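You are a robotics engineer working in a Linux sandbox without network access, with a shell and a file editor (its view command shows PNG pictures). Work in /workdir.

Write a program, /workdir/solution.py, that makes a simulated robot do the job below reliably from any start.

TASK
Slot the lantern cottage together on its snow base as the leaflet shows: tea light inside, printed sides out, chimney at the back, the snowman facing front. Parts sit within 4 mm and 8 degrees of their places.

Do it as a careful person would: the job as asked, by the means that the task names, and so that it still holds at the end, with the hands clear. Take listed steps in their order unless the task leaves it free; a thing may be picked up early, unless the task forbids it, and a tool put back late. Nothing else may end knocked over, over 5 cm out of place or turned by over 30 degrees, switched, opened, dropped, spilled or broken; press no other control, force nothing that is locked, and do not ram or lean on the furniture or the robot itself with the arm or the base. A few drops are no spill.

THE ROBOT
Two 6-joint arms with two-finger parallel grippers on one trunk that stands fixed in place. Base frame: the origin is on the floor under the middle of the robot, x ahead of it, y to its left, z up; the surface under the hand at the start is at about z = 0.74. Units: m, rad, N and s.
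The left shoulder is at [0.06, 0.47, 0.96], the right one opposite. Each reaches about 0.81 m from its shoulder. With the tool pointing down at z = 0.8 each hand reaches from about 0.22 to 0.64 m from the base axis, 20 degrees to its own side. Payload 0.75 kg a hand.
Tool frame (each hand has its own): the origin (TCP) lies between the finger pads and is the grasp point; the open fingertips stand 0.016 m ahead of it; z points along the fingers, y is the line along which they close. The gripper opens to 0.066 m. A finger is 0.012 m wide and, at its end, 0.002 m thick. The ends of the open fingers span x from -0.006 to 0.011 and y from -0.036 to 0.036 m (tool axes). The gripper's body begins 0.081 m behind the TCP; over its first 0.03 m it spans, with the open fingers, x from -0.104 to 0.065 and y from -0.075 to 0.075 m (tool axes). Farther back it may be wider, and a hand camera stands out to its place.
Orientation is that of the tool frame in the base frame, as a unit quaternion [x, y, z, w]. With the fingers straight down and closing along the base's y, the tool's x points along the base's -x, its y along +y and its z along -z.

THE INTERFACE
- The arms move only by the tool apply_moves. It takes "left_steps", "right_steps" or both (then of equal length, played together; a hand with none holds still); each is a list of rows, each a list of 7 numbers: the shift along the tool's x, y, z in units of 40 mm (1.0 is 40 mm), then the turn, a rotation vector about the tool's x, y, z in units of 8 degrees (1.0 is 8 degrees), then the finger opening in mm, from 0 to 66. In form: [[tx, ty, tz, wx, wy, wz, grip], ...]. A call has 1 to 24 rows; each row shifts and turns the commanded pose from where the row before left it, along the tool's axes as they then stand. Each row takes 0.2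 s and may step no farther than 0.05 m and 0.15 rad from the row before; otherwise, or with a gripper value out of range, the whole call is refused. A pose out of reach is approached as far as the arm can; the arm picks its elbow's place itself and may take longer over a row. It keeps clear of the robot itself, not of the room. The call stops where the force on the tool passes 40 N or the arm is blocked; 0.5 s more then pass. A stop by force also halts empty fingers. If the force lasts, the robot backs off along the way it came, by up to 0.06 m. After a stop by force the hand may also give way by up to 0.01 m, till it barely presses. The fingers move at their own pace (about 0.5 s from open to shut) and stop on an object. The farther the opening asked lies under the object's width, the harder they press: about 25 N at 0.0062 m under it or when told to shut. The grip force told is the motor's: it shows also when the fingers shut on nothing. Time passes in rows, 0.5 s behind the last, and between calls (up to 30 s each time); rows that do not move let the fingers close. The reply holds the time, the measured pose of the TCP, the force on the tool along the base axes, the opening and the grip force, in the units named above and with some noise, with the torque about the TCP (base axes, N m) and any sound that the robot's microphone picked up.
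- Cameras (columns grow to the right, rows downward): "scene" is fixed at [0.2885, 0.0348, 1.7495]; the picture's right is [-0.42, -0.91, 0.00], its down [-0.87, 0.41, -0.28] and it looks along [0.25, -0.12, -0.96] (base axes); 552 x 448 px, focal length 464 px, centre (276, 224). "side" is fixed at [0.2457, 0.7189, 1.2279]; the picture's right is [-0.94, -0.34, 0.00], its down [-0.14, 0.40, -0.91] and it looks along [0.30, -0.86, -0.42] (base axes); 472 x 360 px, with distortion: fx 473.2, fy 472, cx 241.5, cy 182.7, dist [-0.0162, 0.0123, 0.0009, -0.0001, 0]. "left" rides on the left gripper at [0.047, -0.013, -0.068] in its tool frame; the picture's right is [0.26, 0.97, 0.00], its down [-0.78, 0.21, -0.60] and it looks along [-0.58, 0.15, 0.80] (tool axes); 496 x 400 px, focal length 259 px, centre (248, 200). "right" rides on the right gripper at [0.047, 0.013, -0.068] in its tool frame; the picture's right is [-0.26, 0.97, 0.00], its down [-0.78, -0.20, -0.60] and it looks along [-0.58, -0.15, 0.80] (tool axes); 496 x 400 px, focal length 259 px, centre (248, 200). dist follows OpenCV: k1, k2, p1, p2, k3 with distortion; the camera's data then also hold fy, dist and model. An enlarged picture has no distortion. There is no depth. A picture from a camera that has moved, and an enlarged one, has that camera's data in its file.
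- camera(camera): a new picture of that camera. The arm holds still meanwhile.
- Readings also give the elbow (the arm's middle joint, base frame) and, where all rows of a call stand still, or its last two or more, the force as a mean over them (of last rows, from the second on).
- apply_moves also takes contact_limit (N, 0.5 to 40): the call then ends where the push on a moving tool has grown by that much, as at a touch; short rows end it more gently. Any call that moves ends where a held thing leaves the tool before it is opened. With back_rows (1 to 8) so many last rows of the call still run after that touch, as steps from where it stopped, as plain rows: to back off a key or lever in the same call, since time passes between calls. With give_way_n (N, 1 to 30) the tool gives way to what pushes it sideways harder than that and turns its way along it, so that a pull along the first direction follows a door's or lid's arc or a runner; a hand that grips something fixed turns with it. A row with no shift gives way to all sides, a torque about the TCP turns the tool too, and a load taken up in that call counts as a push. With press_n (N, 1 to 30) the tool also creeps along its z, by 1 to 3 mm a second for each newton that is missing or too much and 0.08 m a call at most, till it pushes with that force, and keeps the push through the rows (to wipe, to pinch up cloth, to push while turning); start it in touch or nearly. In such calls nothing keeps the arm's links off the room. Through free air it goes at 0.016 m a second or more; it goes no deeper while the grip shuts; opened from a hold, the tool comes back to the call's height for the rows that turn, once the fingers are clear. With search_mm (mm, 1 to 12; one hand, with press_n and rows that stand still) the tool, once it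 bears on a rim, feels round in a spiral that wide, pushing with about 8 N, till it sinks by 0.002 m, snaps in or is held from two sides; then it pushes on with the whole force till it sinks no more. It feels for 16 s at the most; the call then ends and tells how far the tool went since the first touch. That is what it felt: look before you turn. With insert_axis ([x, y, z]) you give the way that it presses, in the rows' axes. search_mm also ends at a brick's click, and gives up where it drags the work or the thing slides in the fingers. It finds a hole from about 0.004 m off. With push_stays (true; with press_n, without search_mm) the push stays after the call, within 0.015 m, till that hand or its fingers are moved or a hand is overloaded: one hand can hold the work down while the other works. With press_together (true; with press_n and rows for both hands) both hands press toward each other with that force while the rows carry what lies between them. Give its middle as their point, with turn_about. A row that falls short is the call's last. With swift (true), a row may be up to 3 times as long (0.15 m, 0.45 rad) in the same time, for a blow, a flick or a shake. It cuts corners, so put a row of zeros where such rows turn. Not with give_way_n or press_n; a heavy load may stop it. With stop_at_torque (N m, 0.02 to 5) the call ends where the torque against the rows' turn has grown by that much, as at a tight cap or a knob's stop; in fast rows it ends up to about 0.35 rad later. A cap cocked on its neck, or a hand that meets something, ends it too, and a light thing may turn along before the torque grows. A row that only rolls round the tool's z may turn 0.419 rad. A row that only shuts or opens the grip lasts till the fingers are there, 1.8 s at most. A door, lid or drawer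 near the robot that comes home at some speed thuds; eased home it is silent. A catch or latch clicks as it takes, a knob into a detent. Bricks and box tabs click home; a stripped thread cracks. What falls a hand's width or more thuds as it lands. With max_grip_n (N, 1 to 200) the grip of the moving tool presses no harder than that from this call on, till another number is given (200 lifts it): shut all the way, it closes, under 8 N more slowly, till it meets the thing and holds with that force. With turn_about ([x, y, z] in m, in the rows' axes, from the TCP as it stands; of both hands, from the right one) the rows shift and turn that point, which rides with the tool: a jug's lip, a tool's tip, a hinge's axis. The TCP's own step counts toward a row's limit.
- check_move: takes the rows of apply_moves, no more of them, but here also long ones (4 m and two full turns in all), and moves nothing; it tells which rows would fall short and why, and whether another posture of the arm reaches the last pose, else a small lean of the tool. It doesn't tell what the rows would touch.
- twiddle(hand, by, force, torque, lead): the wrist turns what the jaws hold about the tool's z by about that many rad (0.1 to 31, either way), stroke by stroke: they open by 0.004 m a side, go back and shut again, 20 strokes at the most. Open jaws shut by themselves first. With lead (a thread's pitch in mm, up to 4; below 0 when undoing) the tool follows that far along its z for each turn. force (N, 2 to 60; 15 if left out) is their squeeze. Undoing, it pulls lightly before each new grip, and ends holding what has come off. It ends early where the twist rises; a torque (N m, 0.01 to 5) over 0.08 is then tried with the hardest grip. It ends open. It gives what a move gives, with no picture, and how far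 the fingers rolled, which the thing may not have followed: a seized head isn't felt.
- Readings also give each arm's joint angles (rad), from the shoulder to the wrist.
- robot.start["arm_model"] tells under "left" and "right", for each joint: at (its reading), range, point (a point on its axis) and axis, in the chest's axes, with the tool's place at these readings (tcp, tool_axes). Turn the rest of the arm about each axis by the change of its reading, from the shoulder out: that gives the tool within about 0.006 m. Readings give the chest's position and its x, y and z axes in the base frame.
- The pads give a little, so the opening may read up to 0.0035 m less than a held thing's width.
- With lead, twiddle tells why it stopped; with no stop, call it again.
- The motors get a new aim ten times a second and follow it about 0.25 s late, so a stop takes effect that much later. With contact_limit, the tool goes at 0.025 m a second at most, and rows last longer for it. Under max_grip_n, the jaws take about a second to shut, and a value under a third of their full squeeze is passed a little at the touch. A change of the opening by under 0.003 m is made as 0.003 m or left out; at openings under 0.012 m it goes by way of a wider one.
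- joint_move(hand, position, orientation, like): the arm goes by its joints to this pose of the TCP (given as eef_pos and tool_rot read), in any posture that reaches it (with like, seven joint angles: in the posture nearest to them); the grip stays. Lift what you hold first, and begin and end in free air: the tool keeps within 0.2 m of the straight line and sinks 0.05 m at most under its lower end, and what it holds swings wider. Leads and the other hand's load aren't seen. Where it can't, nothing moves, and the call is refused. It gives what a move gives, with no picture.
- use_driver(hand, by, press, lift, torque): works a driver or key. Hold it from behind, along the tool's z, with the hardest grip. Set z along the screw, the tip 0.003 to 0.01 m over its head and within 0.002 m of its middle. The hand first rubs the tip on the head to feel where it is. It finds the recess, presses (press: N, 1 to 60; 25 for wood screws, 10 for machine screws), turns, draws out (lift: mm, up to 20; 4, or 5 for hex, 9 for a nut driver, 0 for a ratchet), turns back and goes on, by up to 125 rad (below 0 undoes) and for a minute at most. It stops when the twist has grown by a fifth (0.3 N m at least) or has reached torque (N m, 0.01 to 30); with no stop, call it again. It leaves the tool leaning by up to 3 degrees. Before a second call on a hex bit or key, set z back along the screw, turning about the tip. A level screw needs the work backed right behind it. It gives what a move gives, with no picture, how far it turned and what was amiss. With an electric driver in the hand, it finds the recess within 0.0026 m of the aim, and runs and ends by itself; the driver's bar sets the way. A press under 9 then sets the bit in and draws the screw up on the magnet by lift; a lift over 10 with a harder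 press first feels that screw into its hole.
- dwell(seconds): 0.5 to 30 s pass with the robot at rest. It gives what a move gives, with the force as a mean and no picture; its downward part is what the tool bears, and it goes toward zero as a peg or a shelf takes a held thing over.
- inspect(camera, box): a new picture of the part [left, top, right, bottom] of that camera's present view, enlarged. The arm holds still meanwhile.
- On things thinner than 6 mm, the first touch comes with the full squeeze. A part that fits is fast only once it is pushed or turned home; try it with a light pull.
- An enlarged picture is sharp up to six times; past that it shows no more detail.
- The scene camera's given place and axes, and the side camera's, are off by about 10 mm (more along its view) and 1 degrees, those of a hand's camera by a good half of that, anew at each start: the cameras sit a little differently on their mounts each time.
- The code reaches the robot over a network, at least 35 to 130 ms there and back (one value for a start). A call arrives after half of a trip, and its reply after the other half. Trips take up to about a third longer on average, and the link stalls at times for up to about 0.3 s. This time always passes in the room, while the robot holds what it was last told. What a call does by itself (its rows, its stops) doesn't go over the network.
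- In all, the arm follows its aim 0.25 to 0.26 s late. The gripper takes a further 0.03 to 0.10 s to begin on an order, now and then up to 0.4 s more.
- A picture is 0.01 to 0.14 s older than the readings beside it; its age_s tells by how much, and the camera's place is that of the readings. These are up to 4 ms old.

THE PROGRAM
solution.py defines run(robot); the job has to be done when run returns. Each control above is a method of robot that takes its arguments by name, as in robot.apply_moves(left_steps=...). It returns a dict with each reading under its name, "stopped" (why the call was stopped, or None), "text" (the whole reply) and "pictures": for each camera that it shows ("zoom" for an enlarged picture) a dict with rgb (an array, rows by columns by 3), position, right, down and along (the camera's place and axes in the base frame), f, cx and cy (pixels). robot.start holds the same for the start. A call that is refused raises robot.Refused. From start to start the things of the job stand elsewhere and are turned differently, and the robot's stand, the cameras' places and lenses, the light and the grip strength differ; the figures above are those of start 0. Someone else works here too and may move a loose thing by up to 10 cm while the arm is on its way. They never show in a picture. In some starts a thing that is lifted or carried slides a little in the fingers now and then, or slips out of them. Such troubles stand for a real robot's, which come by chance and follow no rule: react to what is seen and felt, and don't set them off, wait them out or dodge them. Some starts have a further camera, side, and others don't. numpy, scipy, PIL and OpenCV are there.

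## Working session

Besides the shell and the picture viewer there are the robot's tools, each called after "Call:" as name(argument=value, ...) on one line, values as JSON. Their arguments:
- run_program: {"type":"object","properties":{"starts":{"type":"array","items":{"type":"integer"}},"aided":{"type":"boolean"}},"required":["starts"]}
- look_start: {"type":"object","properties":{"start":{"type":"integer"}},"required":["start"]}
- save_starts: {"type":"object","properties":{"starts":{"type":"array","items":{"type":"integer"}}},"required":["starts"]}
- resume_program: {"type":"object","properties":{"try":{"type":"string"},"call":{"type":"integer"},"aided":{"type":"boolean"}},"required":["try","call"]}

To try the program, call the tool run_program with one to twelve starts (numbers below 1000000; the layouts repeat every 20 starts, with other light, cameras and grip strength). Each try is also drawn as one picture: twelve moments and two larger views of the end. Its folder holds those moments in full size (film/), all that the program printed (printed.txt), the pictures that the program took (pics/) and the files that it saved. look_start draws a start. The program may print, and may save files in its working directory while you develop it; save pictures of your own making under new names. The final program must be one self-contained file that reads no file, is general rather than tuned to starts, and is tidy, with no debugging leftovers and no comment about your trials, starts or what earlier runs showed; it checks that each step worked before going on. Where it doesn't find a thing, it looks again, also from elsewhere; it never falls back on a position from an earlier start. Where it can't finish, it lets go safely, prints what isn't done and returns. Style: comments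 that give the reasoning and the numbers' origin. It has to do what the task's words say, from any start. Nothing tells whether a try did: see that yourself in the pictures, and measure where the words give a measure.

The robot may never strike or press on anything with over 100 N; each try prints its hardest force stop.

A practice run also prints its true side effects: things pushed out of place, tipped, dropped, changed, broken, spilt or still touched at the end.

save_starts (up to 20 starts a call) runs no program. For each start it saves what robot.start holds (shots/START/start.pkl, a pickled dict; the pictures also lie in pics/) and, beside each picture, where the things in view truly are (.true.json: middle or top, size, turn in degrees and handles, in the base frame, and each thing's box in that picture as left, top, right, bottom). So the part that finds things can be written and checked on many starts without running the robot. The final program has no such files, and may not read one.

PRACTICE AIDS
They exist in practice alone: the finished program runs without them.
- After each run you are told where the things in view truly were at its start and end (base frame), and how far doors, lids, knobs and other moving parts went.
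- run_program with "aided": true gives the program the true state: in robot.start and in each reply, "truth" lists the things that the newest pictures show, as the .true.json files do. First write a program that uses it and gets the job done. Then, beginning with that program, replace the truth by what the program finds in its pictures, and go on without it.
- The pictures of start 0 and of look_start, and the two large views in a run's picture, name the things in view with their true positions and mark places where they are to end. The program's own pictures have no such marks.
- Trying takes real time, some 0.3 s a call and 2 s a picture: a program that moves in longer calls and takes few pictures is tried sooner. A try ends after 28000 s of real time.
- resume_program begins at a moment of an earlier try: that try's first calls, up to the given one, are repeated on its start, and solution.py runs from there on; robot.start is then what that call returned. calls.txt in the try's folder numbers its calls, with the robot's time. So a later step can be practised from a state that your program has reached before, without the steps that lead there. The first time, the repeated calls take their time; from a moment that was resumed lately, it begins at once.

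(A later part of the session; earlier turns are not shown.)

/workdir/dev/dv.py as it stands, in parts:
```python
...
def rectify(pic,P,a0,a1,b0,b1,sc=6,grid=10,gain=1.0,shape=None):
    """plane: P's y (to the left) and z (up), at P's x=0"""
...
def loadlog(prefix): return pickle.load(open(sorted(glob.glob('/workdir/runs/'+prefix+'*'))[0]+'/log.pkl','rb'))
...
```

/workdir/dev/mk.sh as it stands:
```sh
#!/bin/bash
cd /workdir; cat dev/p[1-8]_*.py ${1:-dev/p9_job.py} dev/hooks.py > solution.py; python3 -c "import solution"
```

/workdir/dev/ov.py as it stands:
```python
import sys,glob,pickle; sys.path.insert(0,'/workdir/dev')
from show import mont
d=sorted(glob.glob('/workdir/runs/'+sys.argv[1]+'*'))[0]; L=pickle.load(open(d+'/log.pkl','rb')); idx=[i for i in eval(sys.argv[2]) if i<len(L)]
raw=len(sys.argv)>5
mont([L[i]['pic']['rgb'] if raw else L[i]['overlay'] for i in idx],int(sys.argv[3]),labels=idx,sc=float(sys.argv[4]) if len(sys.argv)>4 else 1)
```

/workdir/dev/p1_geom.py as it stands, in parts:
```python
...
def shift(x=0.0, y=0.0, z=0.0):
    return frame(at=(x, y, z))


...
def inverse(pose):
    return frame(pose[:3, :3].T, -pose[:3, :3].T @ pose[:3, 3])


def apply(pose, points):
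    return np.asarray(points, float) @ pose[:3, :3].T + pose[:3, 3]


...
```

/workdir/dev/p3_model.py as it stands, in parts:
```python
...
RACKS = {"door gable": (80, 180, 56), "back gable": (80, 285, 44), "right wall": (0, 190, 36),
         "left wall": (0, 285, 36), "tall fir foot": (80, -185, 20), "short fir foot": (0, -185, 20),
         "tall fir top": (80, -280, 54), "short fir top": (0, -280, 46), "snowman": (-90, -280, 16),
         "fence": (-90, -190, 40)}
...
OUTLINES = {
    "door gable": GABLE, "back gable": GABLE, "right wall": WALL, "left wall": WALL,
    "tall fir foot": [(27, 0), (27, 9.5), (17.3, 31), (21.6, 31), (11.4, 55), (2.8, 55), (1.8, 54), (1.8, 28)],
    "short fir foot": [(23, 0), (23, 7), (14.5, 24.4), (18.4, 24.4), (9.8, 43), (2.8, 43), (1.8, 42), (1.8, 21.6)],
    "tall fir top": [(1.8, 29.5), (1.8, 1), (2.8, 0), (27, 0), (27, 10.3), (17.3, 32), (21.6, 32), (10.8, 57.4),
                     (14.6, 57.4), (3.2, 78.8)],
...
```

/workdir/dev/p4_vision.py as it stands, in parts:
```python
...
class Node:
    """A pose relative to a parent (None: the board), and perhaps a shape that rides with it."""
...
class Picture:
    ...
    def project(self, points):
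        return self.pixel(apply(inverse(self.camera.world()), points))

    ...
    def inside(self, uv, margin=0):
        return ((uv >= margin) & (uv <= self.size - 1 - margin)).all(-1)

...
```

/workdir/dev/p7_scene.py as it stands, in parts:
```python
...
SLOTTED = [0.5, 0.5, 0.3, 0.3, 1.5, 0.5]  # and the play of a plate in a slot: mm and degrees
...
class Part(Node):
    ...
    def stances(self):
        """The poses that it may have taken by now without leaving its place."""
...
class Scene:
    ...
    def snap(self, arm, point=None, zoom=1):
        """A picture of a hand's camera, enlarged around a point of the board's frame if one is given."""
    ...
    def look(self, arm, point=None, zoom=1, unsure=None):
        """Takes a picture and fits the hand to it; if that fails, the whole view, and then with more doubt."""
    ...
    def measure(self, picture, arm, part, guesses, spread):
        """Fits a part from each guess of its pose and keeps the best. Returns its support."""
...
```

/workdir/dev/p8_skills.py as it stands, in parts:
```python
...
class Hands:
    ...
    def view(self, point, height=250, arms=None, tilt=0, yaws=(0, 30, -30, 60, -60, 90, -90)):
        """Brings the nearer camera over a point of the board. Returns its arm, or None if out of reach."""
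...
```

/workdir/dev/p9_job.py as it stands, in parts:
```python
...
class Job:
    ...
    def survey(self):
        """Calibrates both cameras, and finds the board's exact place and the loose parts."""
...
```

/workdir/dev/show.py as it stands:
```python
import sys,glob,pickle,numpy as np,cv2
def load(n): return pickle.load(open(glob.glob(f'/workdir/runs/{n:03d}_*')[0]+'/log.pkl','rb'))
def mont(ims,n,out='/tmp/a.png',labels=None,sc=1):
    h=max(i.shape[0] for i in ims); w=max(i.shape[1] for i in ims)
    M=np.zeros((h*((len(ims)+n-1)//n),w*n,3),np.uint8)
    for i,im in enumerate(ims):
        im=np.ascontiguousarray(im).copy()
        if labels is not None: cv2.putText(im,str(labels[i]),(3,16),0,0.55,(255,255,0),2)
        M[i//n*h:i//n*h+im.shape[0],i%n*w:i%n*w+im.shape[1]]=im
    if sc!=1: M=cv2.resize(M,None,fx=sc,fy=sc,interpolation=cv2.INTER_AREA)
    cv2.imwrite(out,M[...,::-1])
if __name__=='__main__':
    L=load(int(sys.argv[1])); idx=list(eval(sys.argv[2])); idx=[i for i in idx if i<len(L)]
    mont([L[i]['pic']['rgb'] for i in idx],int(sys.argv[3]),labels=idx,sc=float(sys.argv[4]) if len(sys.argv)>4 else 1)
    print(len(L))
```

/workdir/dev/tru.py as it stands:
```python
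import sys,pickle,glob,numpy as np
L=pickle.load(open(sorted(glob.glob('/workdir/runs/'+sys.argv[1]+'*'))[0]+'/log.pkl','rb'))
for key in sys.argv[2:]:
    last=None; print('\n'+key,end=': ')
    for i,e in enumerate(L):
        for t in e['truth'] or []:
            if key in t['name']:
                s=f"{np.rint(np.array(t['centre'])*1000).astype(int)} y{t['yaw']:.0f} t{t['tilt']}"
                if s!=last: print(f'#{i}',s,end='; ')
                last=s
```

```bash
cd /workdir; cat dev/dv.py; cat dev/mock.py
```

```text
import sys,glob,pickle,time,os
D='/workdir/dev/'; sys.path.insert(0,D)
for f in sorted(glob.glob(D+'p[1-9]_*.py')): exec(compile(open(f).read(),f,'exec'))
from show import load,mont
np.set_printoptions(precision=2,suppress=True,linewidth=170)
def campose(p):
    return squared_up(frame(np.c_[p['right'],p['down'],p['along']],np.array(p['position'])*1000))
def overlay(pic,bodies,fit=None,up=1):
    im=cv2.resize(pic.rgb,None,fx=up,fy=up,interpolation=cv2.INTER_CUBIC)
    if fit is None:
        for b,place,way,step in pic.marks(bodies,3):
            for u in pic.traced(b,place,way)[1]:
                u=np.rint((u+.5)*up-.5).astype(int); im[u[1],u[0]]=(255,0,255) if up==1 else (255,255,0)
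    else:
        for m in fit.matches:
            if m[0] is pic:
                uv=pic.traced(*m[1:4])[1]; miss=fit.misses(*m[:5])[2]
                for u,e,s in zip(uv,miss,m[5]):
                    cv2.circle(im,tuple(np.rint((u+.5)*up-.5).astype(int)),1,(0,255,0) if abs(e)<1.5 and s>.25 else (255,0,255),-1)
    return im
def synth(pic,bodies):
    ids,o,p,c=pic.draw(bodies); return c[ids].clip(0,255).astype('u1')
def rectify(pic,P,a0,a1,b0,b1,sc=6,grid=10,gain=1.0,shape=None):
    """plane: P's y (to the left) and z (up), at P's x=0"""
    a,b=np.meshgrid(np.arange(a1,a0,-1/sc),np.arange(b1,b0,-1/sc))
    uv=pic.project(apply(P,np.stack([0*a,a,b],-1))).astype('f4')
    im=cv2.remap(pic.rgb,uv,None,cv2.INTER_CUBIC)
    im=(255*(im/255.)**(1/gain)).astype('u1')
    o=im.copy()
    for k in range(int(np.ceil(a0/grid))*grid,int(a1)+1,grid):
        x=int(round((a1-k)*sc)); cv2.line(o,(x,0),(x,9999),(255,255,255)); cv2.putText(im,str(k),(x+1,im.shape[0]-3),0,.35,(255,255,0))
    for k in range(int(np.ceil(b0/grid))*grid,int(b1)+1,grid):
        y=int(round((b1-k)*sc)); cv2.line(o,(0,y),(9999,y),(255,255,255)); cv2.putText(im,str(k),(0,y-1),0,.35,(255,255,0))
    im=cv2.addWeighted(im,.75,o,.25,0)
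    if shape is not None:
        for e in shape.edges():
            if (e[:,0]<0).all(): cv2.line(im,*[tuple(np.rint(np.array([(a1-p[1])*sc,(b1-p[2])*sc])*8).astype(int)) for p in e],(255,0,255),1,cv2.LINE_AA,3)
    return im
def views(L,B):
    """group pictures by camera pose"""
    cams={}; pics=[]
    for e in L:
        p=e['pic']; key=(e['cam'],e['r']['t'] if e['cam'] in('left','right') else 0)
        if key not in cams:
            cams[key]=Node(inverse(B)@campose(p),name=e['cam']); cams[key].read=cams[key].pose.copy(); cams[key].r=e['r']; cams[key].pics=[]
        pics.append(Picture(p,cams[key])); cams[key].pics.append(pics[-1])
    return list(cams.values()),pics
BASES={0:(570,-40),1:(420,-40),2:(470,-90),3:(520,-40),7:(520,-140),10:(470,-140),13:(520,-40),18:(520,-40),14:(470,-90),16:(470,-90),15:(520,-90),17:(570,-40),19:(420,-90)}
def base_of(i): return BASES.get(i%20,(470,-40))
class _R:
    def __init__(s,i): s.start=pickle.load(open(f'/workdir/shots/{i%20}/start.pkl','rb'))
def loadlog(prefix): return pickle.load(open(sorted(glob.glob('/workdir/runs/'+prefix+'*'))[0]+'/log.pkl','rb'))
def rebuild(e,layout,key='state'):
    import copy
    rig=Rig(_R(layout),np.eye(4)); sc=Scene(rig); st=e[key]
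    rig.reckoner.__dict__.update(copy.deepcopy(st['reck'])); sc.base.pose=st['base'].copy()
    for a in rig.arms:
        d=st['arms'][a.side]; a.joints=d['joints'].copy(); a.hand.pose=d['hand'].copy(); a.camera.pose=d['mount'].copy(); a.opening=d['opening']; a.aim=d.get("aim"); a.sag=d.get("sag"); a.grip=d.get("grip")
        for sg,t in zip((1,-1),a.tips): t.pose=shift(y=sg*a.opening/2)
    for n,(pose,par,known,placed,*spread) in st["parts"].items():
        p=sc.parts[n]; p.pose=pose.copy(); p.parent={None:None,'left hand':rig.left.hand,'right hand':rig.right.hand}[par]; p.known=known; p.placed=placed; p.spread=spread[0] if spread else p.spread
    arm=rig.arms[e['side']=='right']
    return sc,arm,Picture(e['pic'],arm.camera)
def truth_of(e,key):
    return [t for t in (e['truth'] or []) if key in t['name']]
import sys,os,json,glob,pickle
src=open('/workdir/solution.py').read(); exec(compile(src,'solution.py','exec'))
BASES={0:(570,-40),1:(420,-40),2:(470,-90),3:(520,-40),7:(520,-140),10:(470,-140),13:(520,-40),18:(520,-40),14:(470,-90),16:(470,-90),15:(520,-90),17:(570,-40),19:(420,-90)}
def CUR(): return [l for l in ['- - - -']+TR if l[:4] in('gras','seat','slid','set_','- - ')][-1].split(' ',3)[3][:14]
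class Refused(Exception): pass
class Mock:
    Refused=Refused
    def __init__(s,i):
        s.start=pickle.load(open(f'/workdir/shots/{i}/start.pkl','rb')); s.start.pop('truth',None); b=BASES.get(i,(470,-40)); s.t=0
        s.rig=Rig(s,shift(*b,750)); s.sc=Scene(s.rig); P=s.sc.parts; T={}; s.worst={}
        for f in glob.glob(f'/workdir/shots/{i}/pics/*.true.json'):
            for t in json.load(open(f))['things']: T[t['name']]=t
        for n,m in(('battery tea light','tea light'),('snowy roof','roof'),('chimney','chimney')):
            t=T[n]; p=P[m]; p.known=True; c=np.array(t['centre'])*1000-[*b,750]; rot=turn(Z_AXIS,t['yaw']+90)
            if m=='roof': rot=turn(Y_AXIS,-t['tilt'])@rot
            if m=='chimney': rot=turn(Z_AXIS,{11:90,18:-14}.get(i,t['yaw']))@turn(Y_AXIS,{11:-90,18:-108}.get(i,t['tilt']))
            p.pose=shift(*c)@rot@shift(*-p.middle)
        s.aq={a:a.joints.copy() for a in s.rig.arms}; s.holding=None
    def reply(s):
        r=dict(t=s.t,stopped=None,text='')
        for a in s.rig.arms:
            T=a.link.forward(a.joints)[0]; q=np.zeros(7); q[a.link.used]=a.joints*DEG
            r.update({a.side+'_eef_pos':T[:3,3]/1000,a.side+'_tool_rot':Rotation.from_matrix(T[:3,:3]).as_quat(),a.side+'_joint angles':q,a.side+'_opening':a.opening/1000,a.side+'_contact_force':[0,0,0]})
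        return r
    def apply_moves(s,left_steps=None,right_steps=None):
        n=len(left_steps or right_steps); assert 1<=n<=24; s.t+=.2*n+.6; P=s.sc.parts
        old={a:a.link.forward(a.joints)[0] for a in s.rig.arms}; sliding=all(12<a.opening<17 and a.grip==0 for a in s.rig.arms)
        for a,rows in zip(s.rig.arms,(left_steps,right_steps)):
            held=[p for p in P.values() if p.parent is a.hand]; tree=s.sc.obstacles(held) if rows else None
            for row in rows or []:
                six=np.multiply(row[:6],[40,40,40,8,8,8]); assert np.linalg.norm(six[:3])<=50 and np.linalg.norm(six[3:])<=8.59,six
                a.aim=a.aim@to_pose(six); q=a.link.solve(a.aim,s.aq[a]); assert q is not None,'unreachable'
                assert ((q>a.link.limits[:,0])&(q<a.link.limits[:,1])).all(),q
                s.aq[a]=q; a.joints=np.clip(a.joints,q-a.sag-FRICTION,q-a.sag+FRICTION); a.hand.pose=s.rig.reckoner.hand_at(a,a.joints); a.grip=row[6]
                if not sliding:
                    w=min(room(tree,a.hand.pose,a.wrist.shape.points()),headroom(a.hand.pose,a.wrist.shape.points()))
                    if w<12: s.worst[CUR()]=min(s.worst.get(CUR(),99),int(w))
            if not rows or sliding and a.grip==0: continue
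            if a.grip>0:
                for p in held:
                    p.attach(None)
                    e=p.error()
                    if np.abs(e[:2]).max()<4 and abs(e[2])<8: p.pose=shift(z=e[2])@p.pose if p.name!='roof' else shift(p.pose[0,3]-25)@p.goals[0]
                    elif p.name=='chimney' and -.7<p.pose[2,2]<-.1: p.pose=shift(*p.pose[:2,3])@p.grounded(turn(Z_AXIS,heading(p.pose[:3,2]))@turn(Y_AXIS,90))
                    elif p.rests and p.pose[2,3]<10 and on_board(p.pose[:3,3]): p.pose=p.grounded(p.pose)
                a.opening=a.grip
            elif not held:
                d={p:np.linalg.norm(apply(inverse(a.hand.pose)@p.pose,p.shape.points())-[0,0,8],axis=1).min() for p in P.values()}; p=min(d,key=d.get)
                if apply(a.hand.pose,[0,0,16])[2]<10 and p.name not in('tea light','chimney') or d[p]>14: a.opening=15
                else: p.attach(a.hand); a.opening={'tea light':35,'chimney':11.9}.get(p.name,2.5); a.opening+=6*(p.name=='chimney')
            for sg,t in zip((1,-1),a.tips): t.pose=shift(y=sg*a.opening/2)
        if sliding:
            d=np.mean([apply(a.link.forward(a.joints)[0],[0,0,11])-apply(old[a],[0,0,11]) for a in s.rig.arms],0); s.rig.reckoner.board=shift(*d[:2])@s.rig.reckoner.board
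            for a in s.rig.arms: a.hand.pose=s.rig.reckoner.hand_at(a,a.joints)
        l,r=s.rig.arms; g=np.linalg.norm(l.hand.pose[:2,3]-r.hand.pose[:2,3])
        if g<230: s.worst['hands%d'%CALLS[0]]=round(g)
        return s.reply()
    def shot(s,side,box=None):
        a=s.rig.arms[side=='right']; d=dict(s.start['pictures'][side])
        if box: z=496/(box[2]-box[0]); d.update(f=d['f']*z,cx=(d['cx']-box[0])*z,cy=(d['cy']-box[1])*z)
        ids,o,p,c=Picture(d,a.camera).draw([b for b in s.sc.bodies(a) if b is not s.sc.core]); d['rgb']=c[ids].clip(0,255).astype('u1'); return d
    def camera(s,camera): return dict(text='',pictures={camera:s.shot(camera)})
    def inspect(s,camera,box): return dict(text='',pictures={'zoom':s.shot(camera,box)})
i=int(sys.argv[1]); os.makedirs(f'/workdir/runs/mock{i}_',exist_ok=True); os.chdir(f'/workdir/runs/mock{i}_'); m=Mock(i); run(m)
builtins.print('layout',i,'sim',int(m.t),'close',m.worst,'maxerr',np.max([np.abs(p.error()) for p in m.sc.parts.values()],0),[l.split('[')[1][:16] for l in TR if l.startswith('slide')])
```

```bash
cd /workdir; for s in 8 56; do echo == $s; sed -n '/^grasp.*right wall/,/^grasp.*left wall/p' runs/032_start$s/trace.txt | grep -v travel | cut -c1-175; done; python3 dev/tru.py 032_start8 "door gable" "back gable" "snow base" | cut -c1-900
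```

```text
== 8
grasp c94 t158 right wall lean 0
  #24 c96 l z1.0 ok 0.85/236 dh [ 0.6 -1.5  0.8  0.   0.1  0.1] | right wall 0.93/51 [ 0.4 -0.   0.   0.   0.6  0. ]
  set_grip c98 l 0 -> 1.9
  #25 c100 l z1.0 ok 0.84/212 dh [-0.3 -0.4 -0.  -0.1 -0.   0. ] | right wall 0.70/33 [ 0.3  0.2  0.2  0.1 -0.2  0. ]
seat c100 t169 right wall [ 25.8 -40.7  14.5]
  #26 c104 l z1.0 ok 0.94/346 dh [ 0.9 -0.3 -1.3  0.2 -0.2 -0.2] | right wall 0.53/25 [ 0.1  0.  -0.2  0.  -0.1 -0. ]
  #27 c106 l z2.5 ok 0.71/125 dh [ 0.5  0.8  0.5 -0.1 -0.1  0. ] | right wall 0.61/66 [ 1.4 -1.   0.1 -0.9 -1.1  0.1]
  settle c108 True [-0.6 -1.1  0.9] [0.9 0.7 0.3]
  sink c109 9.0 -> [ 25.3 -41.9  13.2] F [-7.1  8.2  6.2]
  sink c110 3.0 -> [ 27.  -43.9  12.9] F [-9.   9.7  8.4]
  #28 c112 l z2.5 ok 0.67/86 dh [ 0.5 -0.6  0.6 -0.  -0.2  0.2] | right wall 0.57/52 [-0.7  0.7 -0.   0.6  0.5  0.1]
  settle c117 True [1.4 0.9 0.4] [ 0.4  1.1 -0.3] [ 0.2  1.1 -0.4] [ 1.2  1.  -0.2] [-0.4  0.9  0.2]
  sink c118 9.0 -> [ 25.3 -42.8  12.4] F [-8.   9.   6.8]
  sink c119 3.0 -> [ 25.6 -43.   12.3] F [-8.5  8.8  9.2]
  #29 c121 l z2.5 ok 0.42/47 dh [ 0.4 -0.2  0.2  0.   0.1  0.1] | right wall 0.59/66 [ 0.8 -0.4  0.1 -0.2 -0.7  0. ]
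  settle c123 True [0.8 0.6 0.7] [0.  0.6 0.2]
  sink c124 9.0 -> [ 23.8 -41.9  12.6] F [-9.8  8.8  6. ]
  sink c125 3.0 -> [ 24.  -42.2  12.6] F [-6.4  7.5  7.9]
  #30 c127 l z2.5 ok 0.61/67 dh [ 0.7 -0.2  0.2  0.   0.1  0. ] | right wall 0.47/51 [ 0.  -1.7  0.4 -1.5  0.  -0.1]
  settle c130 True [-1.1  0.5  1.2] [ 2.5  0.6 -0.2] [0.2 0.6 0.4]
  sink c131 9.0 -> [ 26.2 -41.9  12.6] F [-8.5  9.1  4.3]
  sink c132 3.0 -> [ 26.3 -42.4  12.5] F [-8.4  9.   8.3]
  #31 c134 l z2.5 ok 0.57/75 dh [ 0.3 -0.1  0.3 -0.   0.  -0. ] | right wall 0.33/27 [-0.6  1.4  0.   1.3  0.4  0. ]
  settle c139 True [-0.4  2.2  1.1] [ 2.6  0.6 -1.5] [1.6 0.6 0.1] [ 1.3  0.8 -0.2] [0.8 0.7 0.7]
  sink c140 9.0 -> [ 24.6 -41.5  12.6] F [-8.2  7.6  6.8]
  sink c141 3.0 -> [ 25.3 -42.   12.4] F [-7.9  9.6  9.8]
  #32 c143 l z2.5 ok 0.61/66 dh [ 0.2 -0.3 -0.1  0.   0.  -0. ] | right wall 0.47/44 [ 0.5  0.5 -0.   0.7 -0.4  0. ]
  settle c145 True [-0.4 -0.3  2.7] [ 0.1 -0.6 -0.7]
  sink c146 9.0 -> [ 24.5 -42.1  12.5] F [-9.3  9.8  3.3]
  sink c147 3.0 -> [ 25.4 -42.9  12.5] F [-7.9  9.8  7.6]
  #33 c149 l z2.5 ok 0.80/86 dh [-1.3 -0.4  0.  -0.   0.1 -0.1] | right wall 0.59/64 [ 0.1  0.7 -0.3  0.7 -0.1 -0. ]
  settle c151 True [-0.8 -2.4  2.8] [-0.5 -0.7 -0.1]
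  sink c152 9.0 -> [ 24.4 -41.5  12.4] F [-7.2  8.4  5.3]
  sink c153 3.0 -> [ 25.8 -43.6  12.2] F [-8.8 11.   7.3]
  #34 c155 l z2.5 ok 0.93/93 dh [-1.4 -0.1 -0.1  0.   0.1 -0. ] | right wall 0.64/69 [ 0. -0.  0. -0. -0. -0.]
  settle c157 True [-0.8 -0.7  3. ] [-0.2  0.5 -0.9]
  sink c158 9.0 -> [ 28.2 -41.5  12.3] F [-9.6 10.2  4.7]
  sink c159 8.2 -> [ 29.1 -43.6  11.8] F [-10.6  11.9  13.2]
*** seat TROUBLE the right wall doesn't go in
*** PRINT right wall: the right wall doesn't go in
recover c160 t252 right wall lost=False
  #35 c163 l z1.0 ok 0.84/303 dh [-1.1 -0.2 -1.1  0.1  0.  -0.2] | right wall 0.63/29 [-0.   0.   0.1  0.2  0.  -0. ]
  #36 c164 l z1.0 ok 0.88/317 dh [-0.2 -0.2 -0.7  0.   0.  -0. ] | right wall 0.63/29 [-0.  0.  0.  0. -0. -0.]
seat c164 t255 right wall [ 25.8 -41.   14.5]
  #37 c166 l z1.0 ok 0.88/321 dh [-0.3 -0.1  0.1  0.   0.2 -0.1] | right wall 0.61/28 [-0. -0.  0.  0.  0. -0.]
  #38 c168 l z2.5 ok 0.82/73 dh [-0.  -0.3 -0.5  0.1  0.1 -0.1] | right wall 0.67/71 [-0.1  0.3  0.1  0.2  0.  -0. ]
  settle c171 True [ 1.1 -1.   0.2] [-1.4  0.1  0.5] [0.  0.7 0.3]
  sink c172 9.0 -> [ 26.6 -39.8   8.7] F [-6.5  6.2  1.3]
  sink c173 4.7 -> [ 27.5 -40.6   6.4] F [-7.1  8.9  4.3]
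let_go c173 t270 err [-1.4  0.2 -0.9 -0.7 -0.3  0.1]
  set_grip c175 l 15 -> 14.7
  #39 c177 l z1.0 ok 0.90/277 dh [-0.6  0.2  0.2 -0.1  0.   0.1] | right wall 0.89/34 [-0.4 -0.2  0.   0.4 -0.6  0.1]
  sits c177 right wall True [-0.5  0.5 -0.  -0.6 -0.3 -0.2]
grasp c177 t274 left wall lean 0
== 56
grasp c92 t167 right wall lean 0
  #24 c94 l z1.0 ok 0.85/304 dh [ 0.2  0.   0.4  0.   0.1 -0. ] | right wall 0.84/43 [ 0.2 -0.   0.   0.   0.2 -0. ]
  set_grip c96 l 0 -> 1.8
  #25 c98 l z1.0 ok 0.77/180 dh [-0.2 -0.2 -0.6 -0.  -0.  -0. ] | right wall 0.74/35 [ 0.5 -0.5 -0.3 -0.1 -0.5  0.1]
seat c98 t179 right wall [ 25.3 -40.3  14.5]
  #26 c101 l z1.0 ok 0.95/351 dh [ 0.1 -0.1 -0.1  0.1 -0.   0. ] | right wall 0.74/34 [ 0.2 -0.1  0.1 -0.1 -0.1  0. ]
  #27 c103 l z2.5 ok 0.87/137 dh [-0.2  0.5  0.1 -0.1 -0.  -0. ] | right wall 0.69/75 [ 0.4 -0.6  0.3 -0.6 -0.3  0. ]
  settle c109 True [ 1.1 -2.1  0.9] [ 1.3 -1.5  0.4] [0.4 2.2 1.4] [-1.7  1.1 -1.4] [ 0.3  2.6 -1.1] [-0.6  0.3  1.6]
  sink c110 9.0 -> [ 26.  -41.9  13.9] F [-8.9 10.5  7.6]
  #28 c112 l z2.5 ok 0.71/72 dh [-0.1 -0.1 -0.4  0.1 -0.   0. ] | right wall 0.58/65 [ 0.2 -0.  -0.3  0.  -0.2  0. ]
  settle c116 True [ 0.7 -1.4  2.2] [ 0.5  1.1 -0.8] [ 1.1  0.2 -0.2] [-0.4  0.9 -0.7]
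  sink c117 9.0 -> [ 25.6 -41.2  13.9] F [-9.   9.5  6.3]
  sink c118 3.0 -> [ 26.1 -42.3  14. ] F [-9.2 12.   8.8]
  #29 c120 l z2.5 FAIL 0.23/28 dh [0. 0. 0. 0. 0. 0.]
*** regfail 29
  #30 c121 l z1.0 ok 0.67/176 dh [-0.  -0.5 -0.1  0.1 -0.1 -0. ] | right wall 0.53/25 [ 0.  -0.4  0.1 -0.3 -0.  -0. ]
  settle c125 True [1.6 0.6 2.1] [ 0.1  0.8 -2. ] [ 1.5  0.8 -0.8] [-0.3  0.5  1. ]
  sink c126 9.0 -> [ 25.5 -42.   14. ] F [-10.   10.6   6.6]
  #31 c128 l z2.5 ok 0.88/112 dh [ 0.3 -0.2 -0.   0.  -0.1 -0. ] | right wall 0.50/55 [-0.   0.4  0.1  0.3  0.  -0. ]
  settle c130 True [ 1.7 -1.4  1.4] [-0.3  0.6 -0.1]
  sink c131 9.0 -> [ 29.2 -43.   14.2] F [-9.9 10.9  6.3]
  sink c132 3.0 -> [ 29.5 -44.2  14.2] F [-9.4 11.2  9. ]
  #32 c134 l z2.5 ok 0.89/117 dh [ 0.  -0.2  0.4 -0.   0.1 -0. ] | right wall 0.51/54 [ 0.  0.  0.  0. -0. -0.]
  settle c139 True [1.  0.2 0.8] [-1.   1.6 -2.6] [ 1.  -1.2  2.4] [-0.1 -1.2 -1. ] [-0.2 -0.7  1.4]
  sink c140 9.0 -> [ 25.8 -39.9  12. ] F [-8.5  8.8  3.4]
  sink c141 3.0 -> [ 26.9 -39.7   9.2] F [-0.3  2.   5.7]
let_go c142 t242 err [-0.8 -1.1 -0.8 -0.1 -0.1 -0.2]
  set_grip c144 l 15 -> 14.7
  #33 c146 l z1.0 ok 0.64/215 dh [ 0.2 -0.1  0.   0.   0.  -0.1] | right wall 0.69/29 [-0.  -0.   0.  -0.1 -0.2  0.3]
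  sits c146 right wall True [ 0.1  0.3 -0.  -0.2  0.1 -0.3]
grasp c146 t246 left wall lean 0

door gable: #0 [550 140 807] y-90 t0; #7 [479 271 807] y-90 t3; #15 [479 270 834] y-90 t3; #16 [395  91 836] y-89 t1; #17 [392  91 824] y-89 t0; #18 [387  90 809] y-90 t4; #23 [387  90 809] y-90 t5; #28 [391  91 809] y-90 t0; #29 [391  91 809] y-89 t0; #31 [391  91 809] y-90 t0; #32 [391  91 809] y-89 t0; #33 [387  91 809] y-90 t5; #34 [386  91 809] y-90 t5; #50 [391  91 809] y-90 t0; #68 [ 387 -164  809] y-90 t0; #86 [ 387 -163  809] y-90 t0; #109 [453 -40 809] y-89 t0; 
back gable: #0 [550 245 807] y-90 t0; #7 [479 376 807] y-90 t4; #20 [478 376 836] y-90 t5; #21 [462  92 835] y91 t2; #22 [455  91 823] y91 t1; #23 [457  90 809] y90 t4; #29 [458  90 809] y90 t4; #31 [458  90 809] y90 t5; #32 [458  91 809] y90 t5; #35 [454  91 809] y90 t0; #68 [ 450 -163  809] y90 t0; #109 [516 -39 809] y91 t0; 
snow base: #0 [470 -40 759] y-90 t0; #9 [397  91 759] y-90 t0; #13 [397  90 759] y-90 t0; #32 [397  91 759] y-90 t0; #68 [ 393 -164  759] y-90 t0; #98 [ 393 -163  759] y-90 t0; #109 [460 -40 759] y-89 t0; 
```

```bash
cd /workdir; python3 dev/ov.py 032_start8 "[25,26,27,29,31,38]" 3 1.15; grep calibrate runs/03[12]*/trace.txt | grep "c7 " | cut -c1-90
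```

```text
runs/031_start12/trace.txt:  calibrate c7 True [ 50.6 -10.7 -76.2]
runs/031_start21/trace.txt:  calibrate c7 True [ 42.7  -9.1 -70.9]
runs/031_start3/trace.txt:  calibrate c7 True [ 56.2 -12.5 -76.7]
runs/031_start30/trace.txt:  calibrate c7 True [ 37.5 -10.3 -60.8]
runs/031_start4/trace.txt:  calibrate c7 True [ 37.7 -15.3 -71. ]
runs/031_start9/trace.txt:  calibrate c7 True [ 37.2 -13.4 -58.6]
runs/032_start14/trace.txt:  calibrate c7 True [ 36.1 -14.1 -70.7]
runs/032_start15/trace.txt:  calibrate c7 True [ 35.8  -9.8 -63.3]
runs/032_start19/trace.txt:  calibrate c7 True [ 38.1 -10.5 -59.8]
runs/032_start42/trace.txt:  calibrate c7 True [ 38.6  -5.2 -55.8]
runs/032_start5/trace.txt:  calibrate c7 True [ 49.  -11.1 -82. ]
runs/032_start51/trace.txt:  calibrate c7 True [ 46.3 -10.  -70.6]
runs/032_start56/trace.txt:  calibrate c7 True [ 44.4 -14.4 -69.3]
runs/032_start57/trace.txt:  calibrate c7 True [ 35.4 -13.3 -56.1]
runs/032_start58/trace.txt:  calibrate c7 True [ 40.2 -11.1 -57.8]
runs/032_start6/trace.txt:  calibrate c7 True [ 41.   -7.8 -67.2]
runs/032_start8/trace.txt:  calibrate c7 False [ 40.7 -17.6 -58.8]
```

View /tmp/a.png

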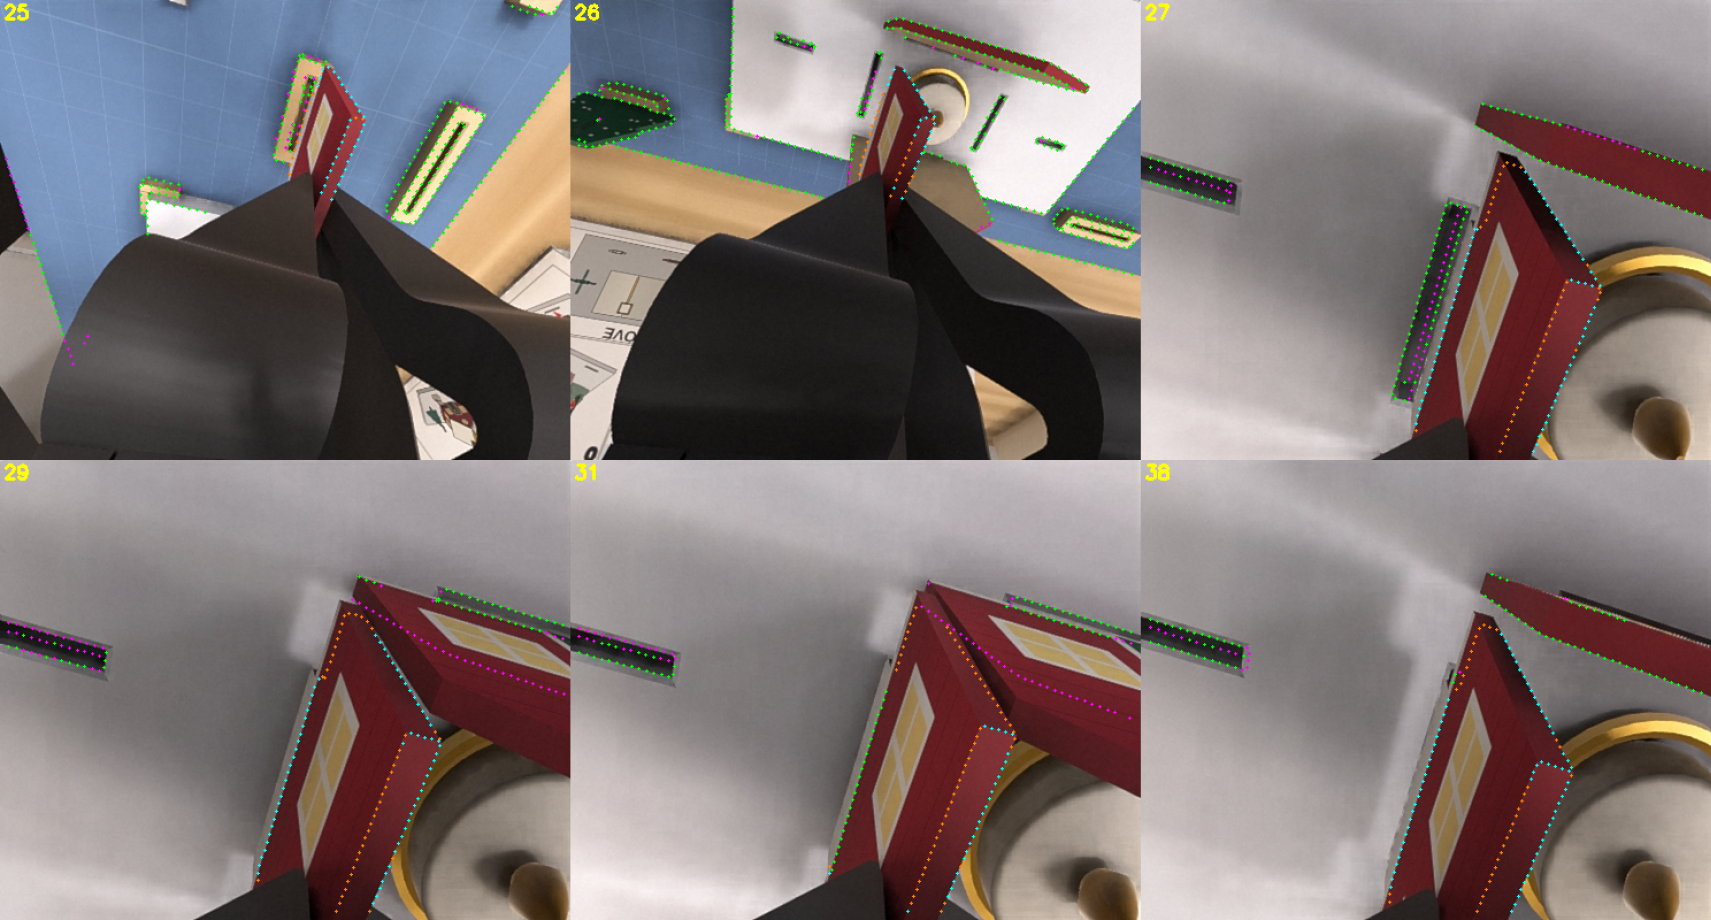

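```bash
cd /workdir; cat > /tmp/prints.py <<'E'
exec(open('/workdir/dev/dv.py').read())
best={}
for run,lay in (('032_start6',6),('032_start5',5),('032_start14',14),('032_start19',19)):
    L=loadlog(run)
    for i,e in enumerate(L):
        st=e['after']; a=st['arms'][e['side']]; cam=a['hand']@a['mount']
        pic=Picture(e['pic'],Node(cam))
        for n,(pose,par,*_) in st['parts'].items():
            if n not in RACKS or par: continue
            c=apply(inverse(pose),cam[:3,3]); h=OUTLINES[n][-1][1] if 'foot' not in n else 40
            uv=pic.project(apply(pose,[[0,30,0],[0,-30,0],[0,0,h]]))
            if not pic.inside(uv,3).all() or (apply(inverse(cam),pose[:3,3])[2]<20): continue
            d=np.linalg.norm(c); sc=-c[0]/d*pic.f/d
            best.setdefault(n,[]).append((sc,run,i,pic,pose))
ims=[];lab=[]
for n in RACKS:
    for sc,run,i,pic,pose in sorted(best[n],key=lambda b:-b[0])[:2]:
        im=rectify(pic,pose@shift(-1.5),-45,45,-10,100,4,10,1.3); ims.append(im); lab.append(f'{run[9:]}#{i}')
mont(ims[:8],4,labels=lab[:8],sc=1)
E
python3 /tmp/prints.py
```

```text
(no output)
```

View /tmp/a.png

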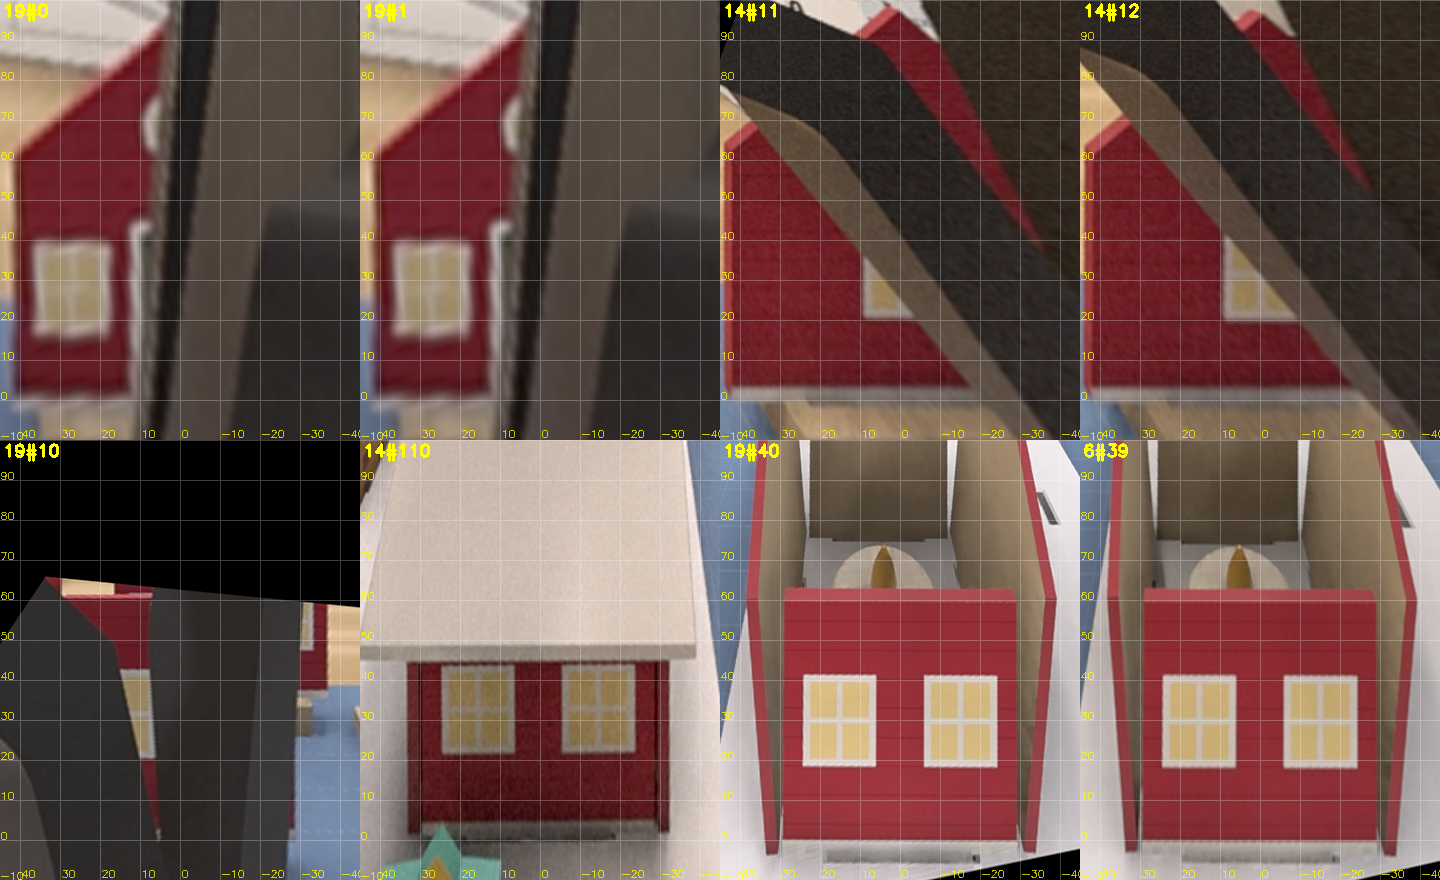

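```bash
cd /workdir; sed -i 's/mont(ims\[:8\],4,labels=lab\[:8\],sc=1)/mont(ims[8:],6,labels=lab[8:],sc=.8)/' /tmp/prints.py; python3 /tmp/prints.py; ls dev; sed -n 1,30p dev/show.py
```

```text
P.pkl
P2.pkl
P3.pkl
bias.py
depths.py
dv.py
e1.py
e2.py
e3.py
e4.py
e5.py
ed.py
hooks.py
lib0.py
mk.sh
mock.py
mont.py
old_p3.py
ov.py
p1_geom.py
p2_shape.py
p3_model.py
p4_vision.py
p5_link.py
p6_arm.py
p7_scene.py
p8_skills.py
p9_job.py
plot.py
pm.py
reg.py
seats.py
show.py
slips.py
tru.py
x1.py
x2.py
x3.py
x4.py
x5.py
import sys,glob,pickle,numpy as np,cv2
def load(n): return pickle.load(open(glob.glob(f'/workdir/runs/{n:03d}_*')[0]+'/log.pkl','rb'))
def mont(ims,n,out='/tmp/a.png',labels=None,sc=1):
    h=max(i.shape[0] for i in ims); w=max(i.shape[1] for i in ims)
    M=np.zeros((h*((len(ims)+n-1)//n),w*n,3),np.uint8)
    for i,im in enumerate(ims):
        im=np.ascontiguousarray(im).copy()
        if labels is not None: cv2.putText(im,str(labels[i]),(3,16),0,0.55,(255,255,0),2)
        M[i//n*h:i//n*h+im.shape[0],i%n*w:i%n*w+im.shape[1]]=im
    if sc!=1: M=cv2.resize(M,None,fx=sc,fy=sc,interpolation=cv2.INTER_AREA)
    cv2.imwrite(out,M[...,::-1])
if __name__=='__main__':
    L=load(int(sys.argv[1])); idx=list(eval(sys.argv[2])); idx=[i for i in idx if i<len(L)]
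    mont([L[i]['pic']['rgb'] for i in idx],int(sys.argv[3]),labels=idx,sc=float(sys.argv[4]) if len(sys.argv)>4 else 1)
    print(len(L))
```

View /tmp/a.png

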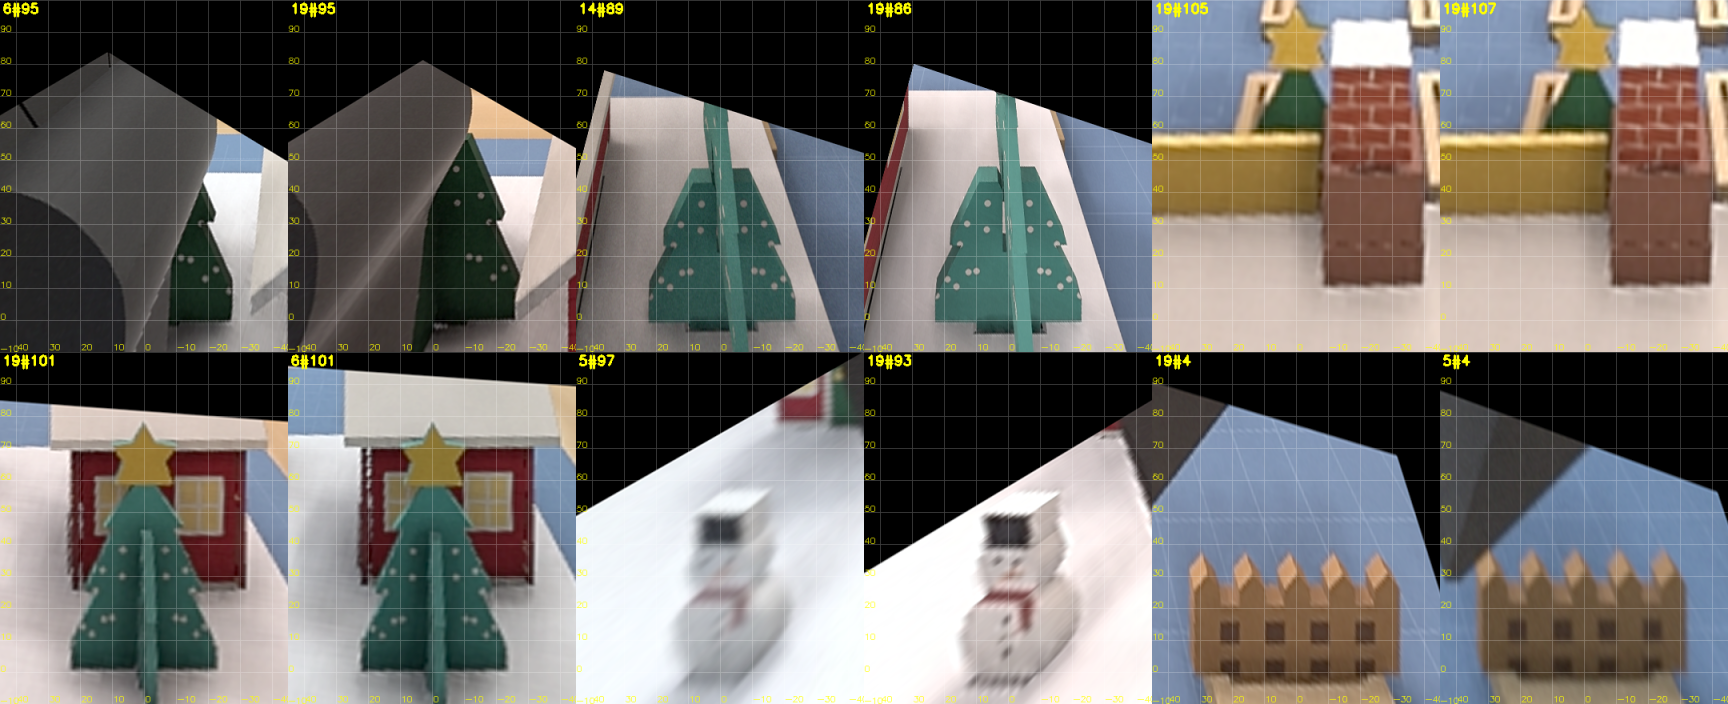

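```bash
cd /workdir; cat dev/p9_job.py > /tmp/body.py; cat >> /tmp/body.py <<'E'


def run(robot):
    job = Job(robot); job.survey(); H, S = job.hands, job.scene
    for name, z, yaws in (("door gable", 45, (0, 10, -10)), ("back gable", 45, (20, 30, 10)), ("right wall", 30, (0, 10, -10)), ("left wall", 30, (15, 25, 5)),
                          ("snowman", 25, (20, 30, 40)), ("fence", 15, (0, 10, 20))):
        p = S.parts[name]; point = apply(p.pose, (0, 0, z))
        for tilt in (40, 30, 20, 10):
            try:
                arm = H.view(point, 150, None, tilt, yaws)
            except Trouble:
                continue
            if arm:
                pic = S.look(arm); S.measure(pic, arm, p, p.stances(), SLOTTED)
                pic = S.snap(arm, point, 2.2 if "gable" in name else 3); S.measure(pic, arm, p, [p.pose], [.01]*6)
                break
E
bash dev/mk.sh /tmp/body.py
```

```text
(no output)
```

Call:
run_program(starts=[1,19], aided=true)

```text
start 1: the program ran to its end; ended at 44 s after 36 calls; force stops 0; side effects: none; picture: runs/033_start1/film.png
truly, at the start (base frame, m): back gable middle [0.5, 0.245, 0.807], turned -90.0 degrees; door gable middle [0.5, 0.14, 0.807], turned -90.0 degrees; side wall middle [0.42, 0.245, 0.788], turned -90.0 degrees; side wall middle [0.42, 0.15, 0.788], turned -90.0 degrees; tall fir foot middle [0.5, -0.225, 0.786], turned -90.0 degrees; tall fir top middle [0.5, -0.32, 0.801], turned -90.0 degrees; short fir foot middle [0.42, -0.225, 0.78], turned -90.0 degrees; short fir top middle [0.42, -0.32, 0.791], turned -90.0 degrees; picket fence middle [0.33, -0.23, 0.774], turned -90.0 degrees; snowman middle [0.33, -0.32, 0.783], turned -90.0 degrees; battery tea light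 middle [0.302, 0.137, 0.767], turned -130.0 degrees; snowy roof middle [0.32, 0.23, 0.78], turned -90.0 degrees; chimney middle [0.317, -0.126, 0.764], turned 28.0 degrees; snow base middle [0.42, -0.04, 0.759], turned -90.0 degrees; blue project board middle [0.4, -0.04, 0.751], turned -90.0 degrees; leaflet middle [0.697, -0.025, 0.873], turned -84.0 degrees
truly, at the end (base frame, m): back gable middle [0.5, 0.245, 0.807], turned -90.0 degrees; door gable middle [0.5, 0.14, 0.807], turned -90.0 degrees; side wall middle [0.42, 0.245, 0.788], turned -90.0 degrees; side wall middle [0.42, 0.15, 0.788], turned -90.0 degrees; tall fir foot middle [0.5, -0.225, 0.786], turned -90.0 degrees; tall fir top middle [0.5, -0.32, 0.801], turned -90.0 degrees; short fir foot middle [0.42, -0.225, 0.78], turned -90.0 degrees; short fir top middle [0.42, -0.32, 0.791], turned -90.0 degrees; picket fence middle [0.33, -0.23, 0.774], turned -90.0 degrees; snowman middle [0.33, -0.32, 0.783], turned -90.0 degrees; battery tea light middle [0.302, 0.137, 0.767], turned -130.0 degrees; snowy roof middle [0.32, 0.23, 0.78], turned -90.0 degrees; chimney middle [0.317, -0.126, 0.764], turned 28.0 degrees; blue project board middle [0.4, -0.04, 0.751], turned -90.0 degrees; snow base middle [0.42, -0.04, 0.759], turned -90.0 degrees; folded red t-shirt middle [0.395, 0.655, 0.771], turned -89.0 degrees

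{'apply_moves': 52, 'camera': 11, 'inspect': 16} placed 0 real 94 cpu 14 sim 43 calls 36 pics 17

start 19: the program ran to its end; ended at 44 s after 35 calls; force stops 0; side effects: none; picture: runs/033_start19/film.png
truly, at the start (base frame, m): back gable middle [0.5, 0.195, 0.807], turned -90.0 degrees; door gable middle [0.5, 0.09, 0.807], turned -90.0 degrees; side wall middle [0.42, 0.195, 0.788], turned -90.0 degrees; side wall middle [0.42, 0.1, 0.788], turned -90.0 degrees; tall fir foot middle [0.5, -0.275, 0.786], turned -90.0 degrees; tall fir top middle [0.5, -0.37, 0.801], turned -90.0 degrees; short fir foot middle [0.42, -0.275, 0.78], turned -90.0 degrees; short fir top middle [0.42, -0.37, 0.791], turned -90.0 degrees; picket fence middle [0.33, -0.28, 0.774], turned -90.0 degrees; snowman middle [0.33, -0.37, 0.783], turned -90.0 degrees; battery tea light middle [0.315, 0.075, 0.767], turned 90.0 degrees; snowy roof middle [0.352, 0.191, 0.78], turned 107.0 degrees; chimney middle [0.295, -0.16, 0.768], turned -90.0 degrees; snow base middle [0.42, -0.09, 0.759], turned -90.0 degrees; blue project board middle [0.4, -0.09, 0.751], turned -90.0 degrees; leaflet middle [0.698, -0.068, 0.873], turned -100.0 degrees
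truly, at the end (base frame, m): back gable middle [0.5, 0.195, 0.807], turned -90.0 degrees; door gable middle [0.5, 0.09, 0.807], turned -90.0 degrees; side wall middle [0.42, 0.195, 0.788], turned -90.0 degrees; side wall middle [0.42, 0.1, 0.788], turned -90.0 degrees; tall fir foot middle [0.5, -0.275, 0.786], turned -90.0 degrees; tall fir top middle [0.5, -0.37, 0.801], turned -90.0 degrees; short fir foot middle [0.42, -0.275, 0.78], turned -90.0 degrees; short fir top middle [0.42, -0.37, 0.791], turned -90.0 degrees; picket fence middle [0.33, -0.28, 0.774], turned -90.0 degrees; snowman middle [0.33, -0.37, 0.783], turned -90.0 degrees; battery tea light middle [0.315, 0.075, 0.767], turned 90.0 degrees; snowy roof middle [0.352, 0.191, 0.78], turned 107.0 degrees; chimney middle [0.295, -0.16, 0.768], turned -90.0 degrees; blue project board middle [0.4, -0.09, 0.751], turned -90.0 degrees; snow base middle [0.42, -0.09, 0.759], turned -90.0 degrees

{'apply_moves': 51, 'camera': 11, 'inspect': 15} placed 0 real 93 cpu 14 sim 42 calls 35 pics 17
```

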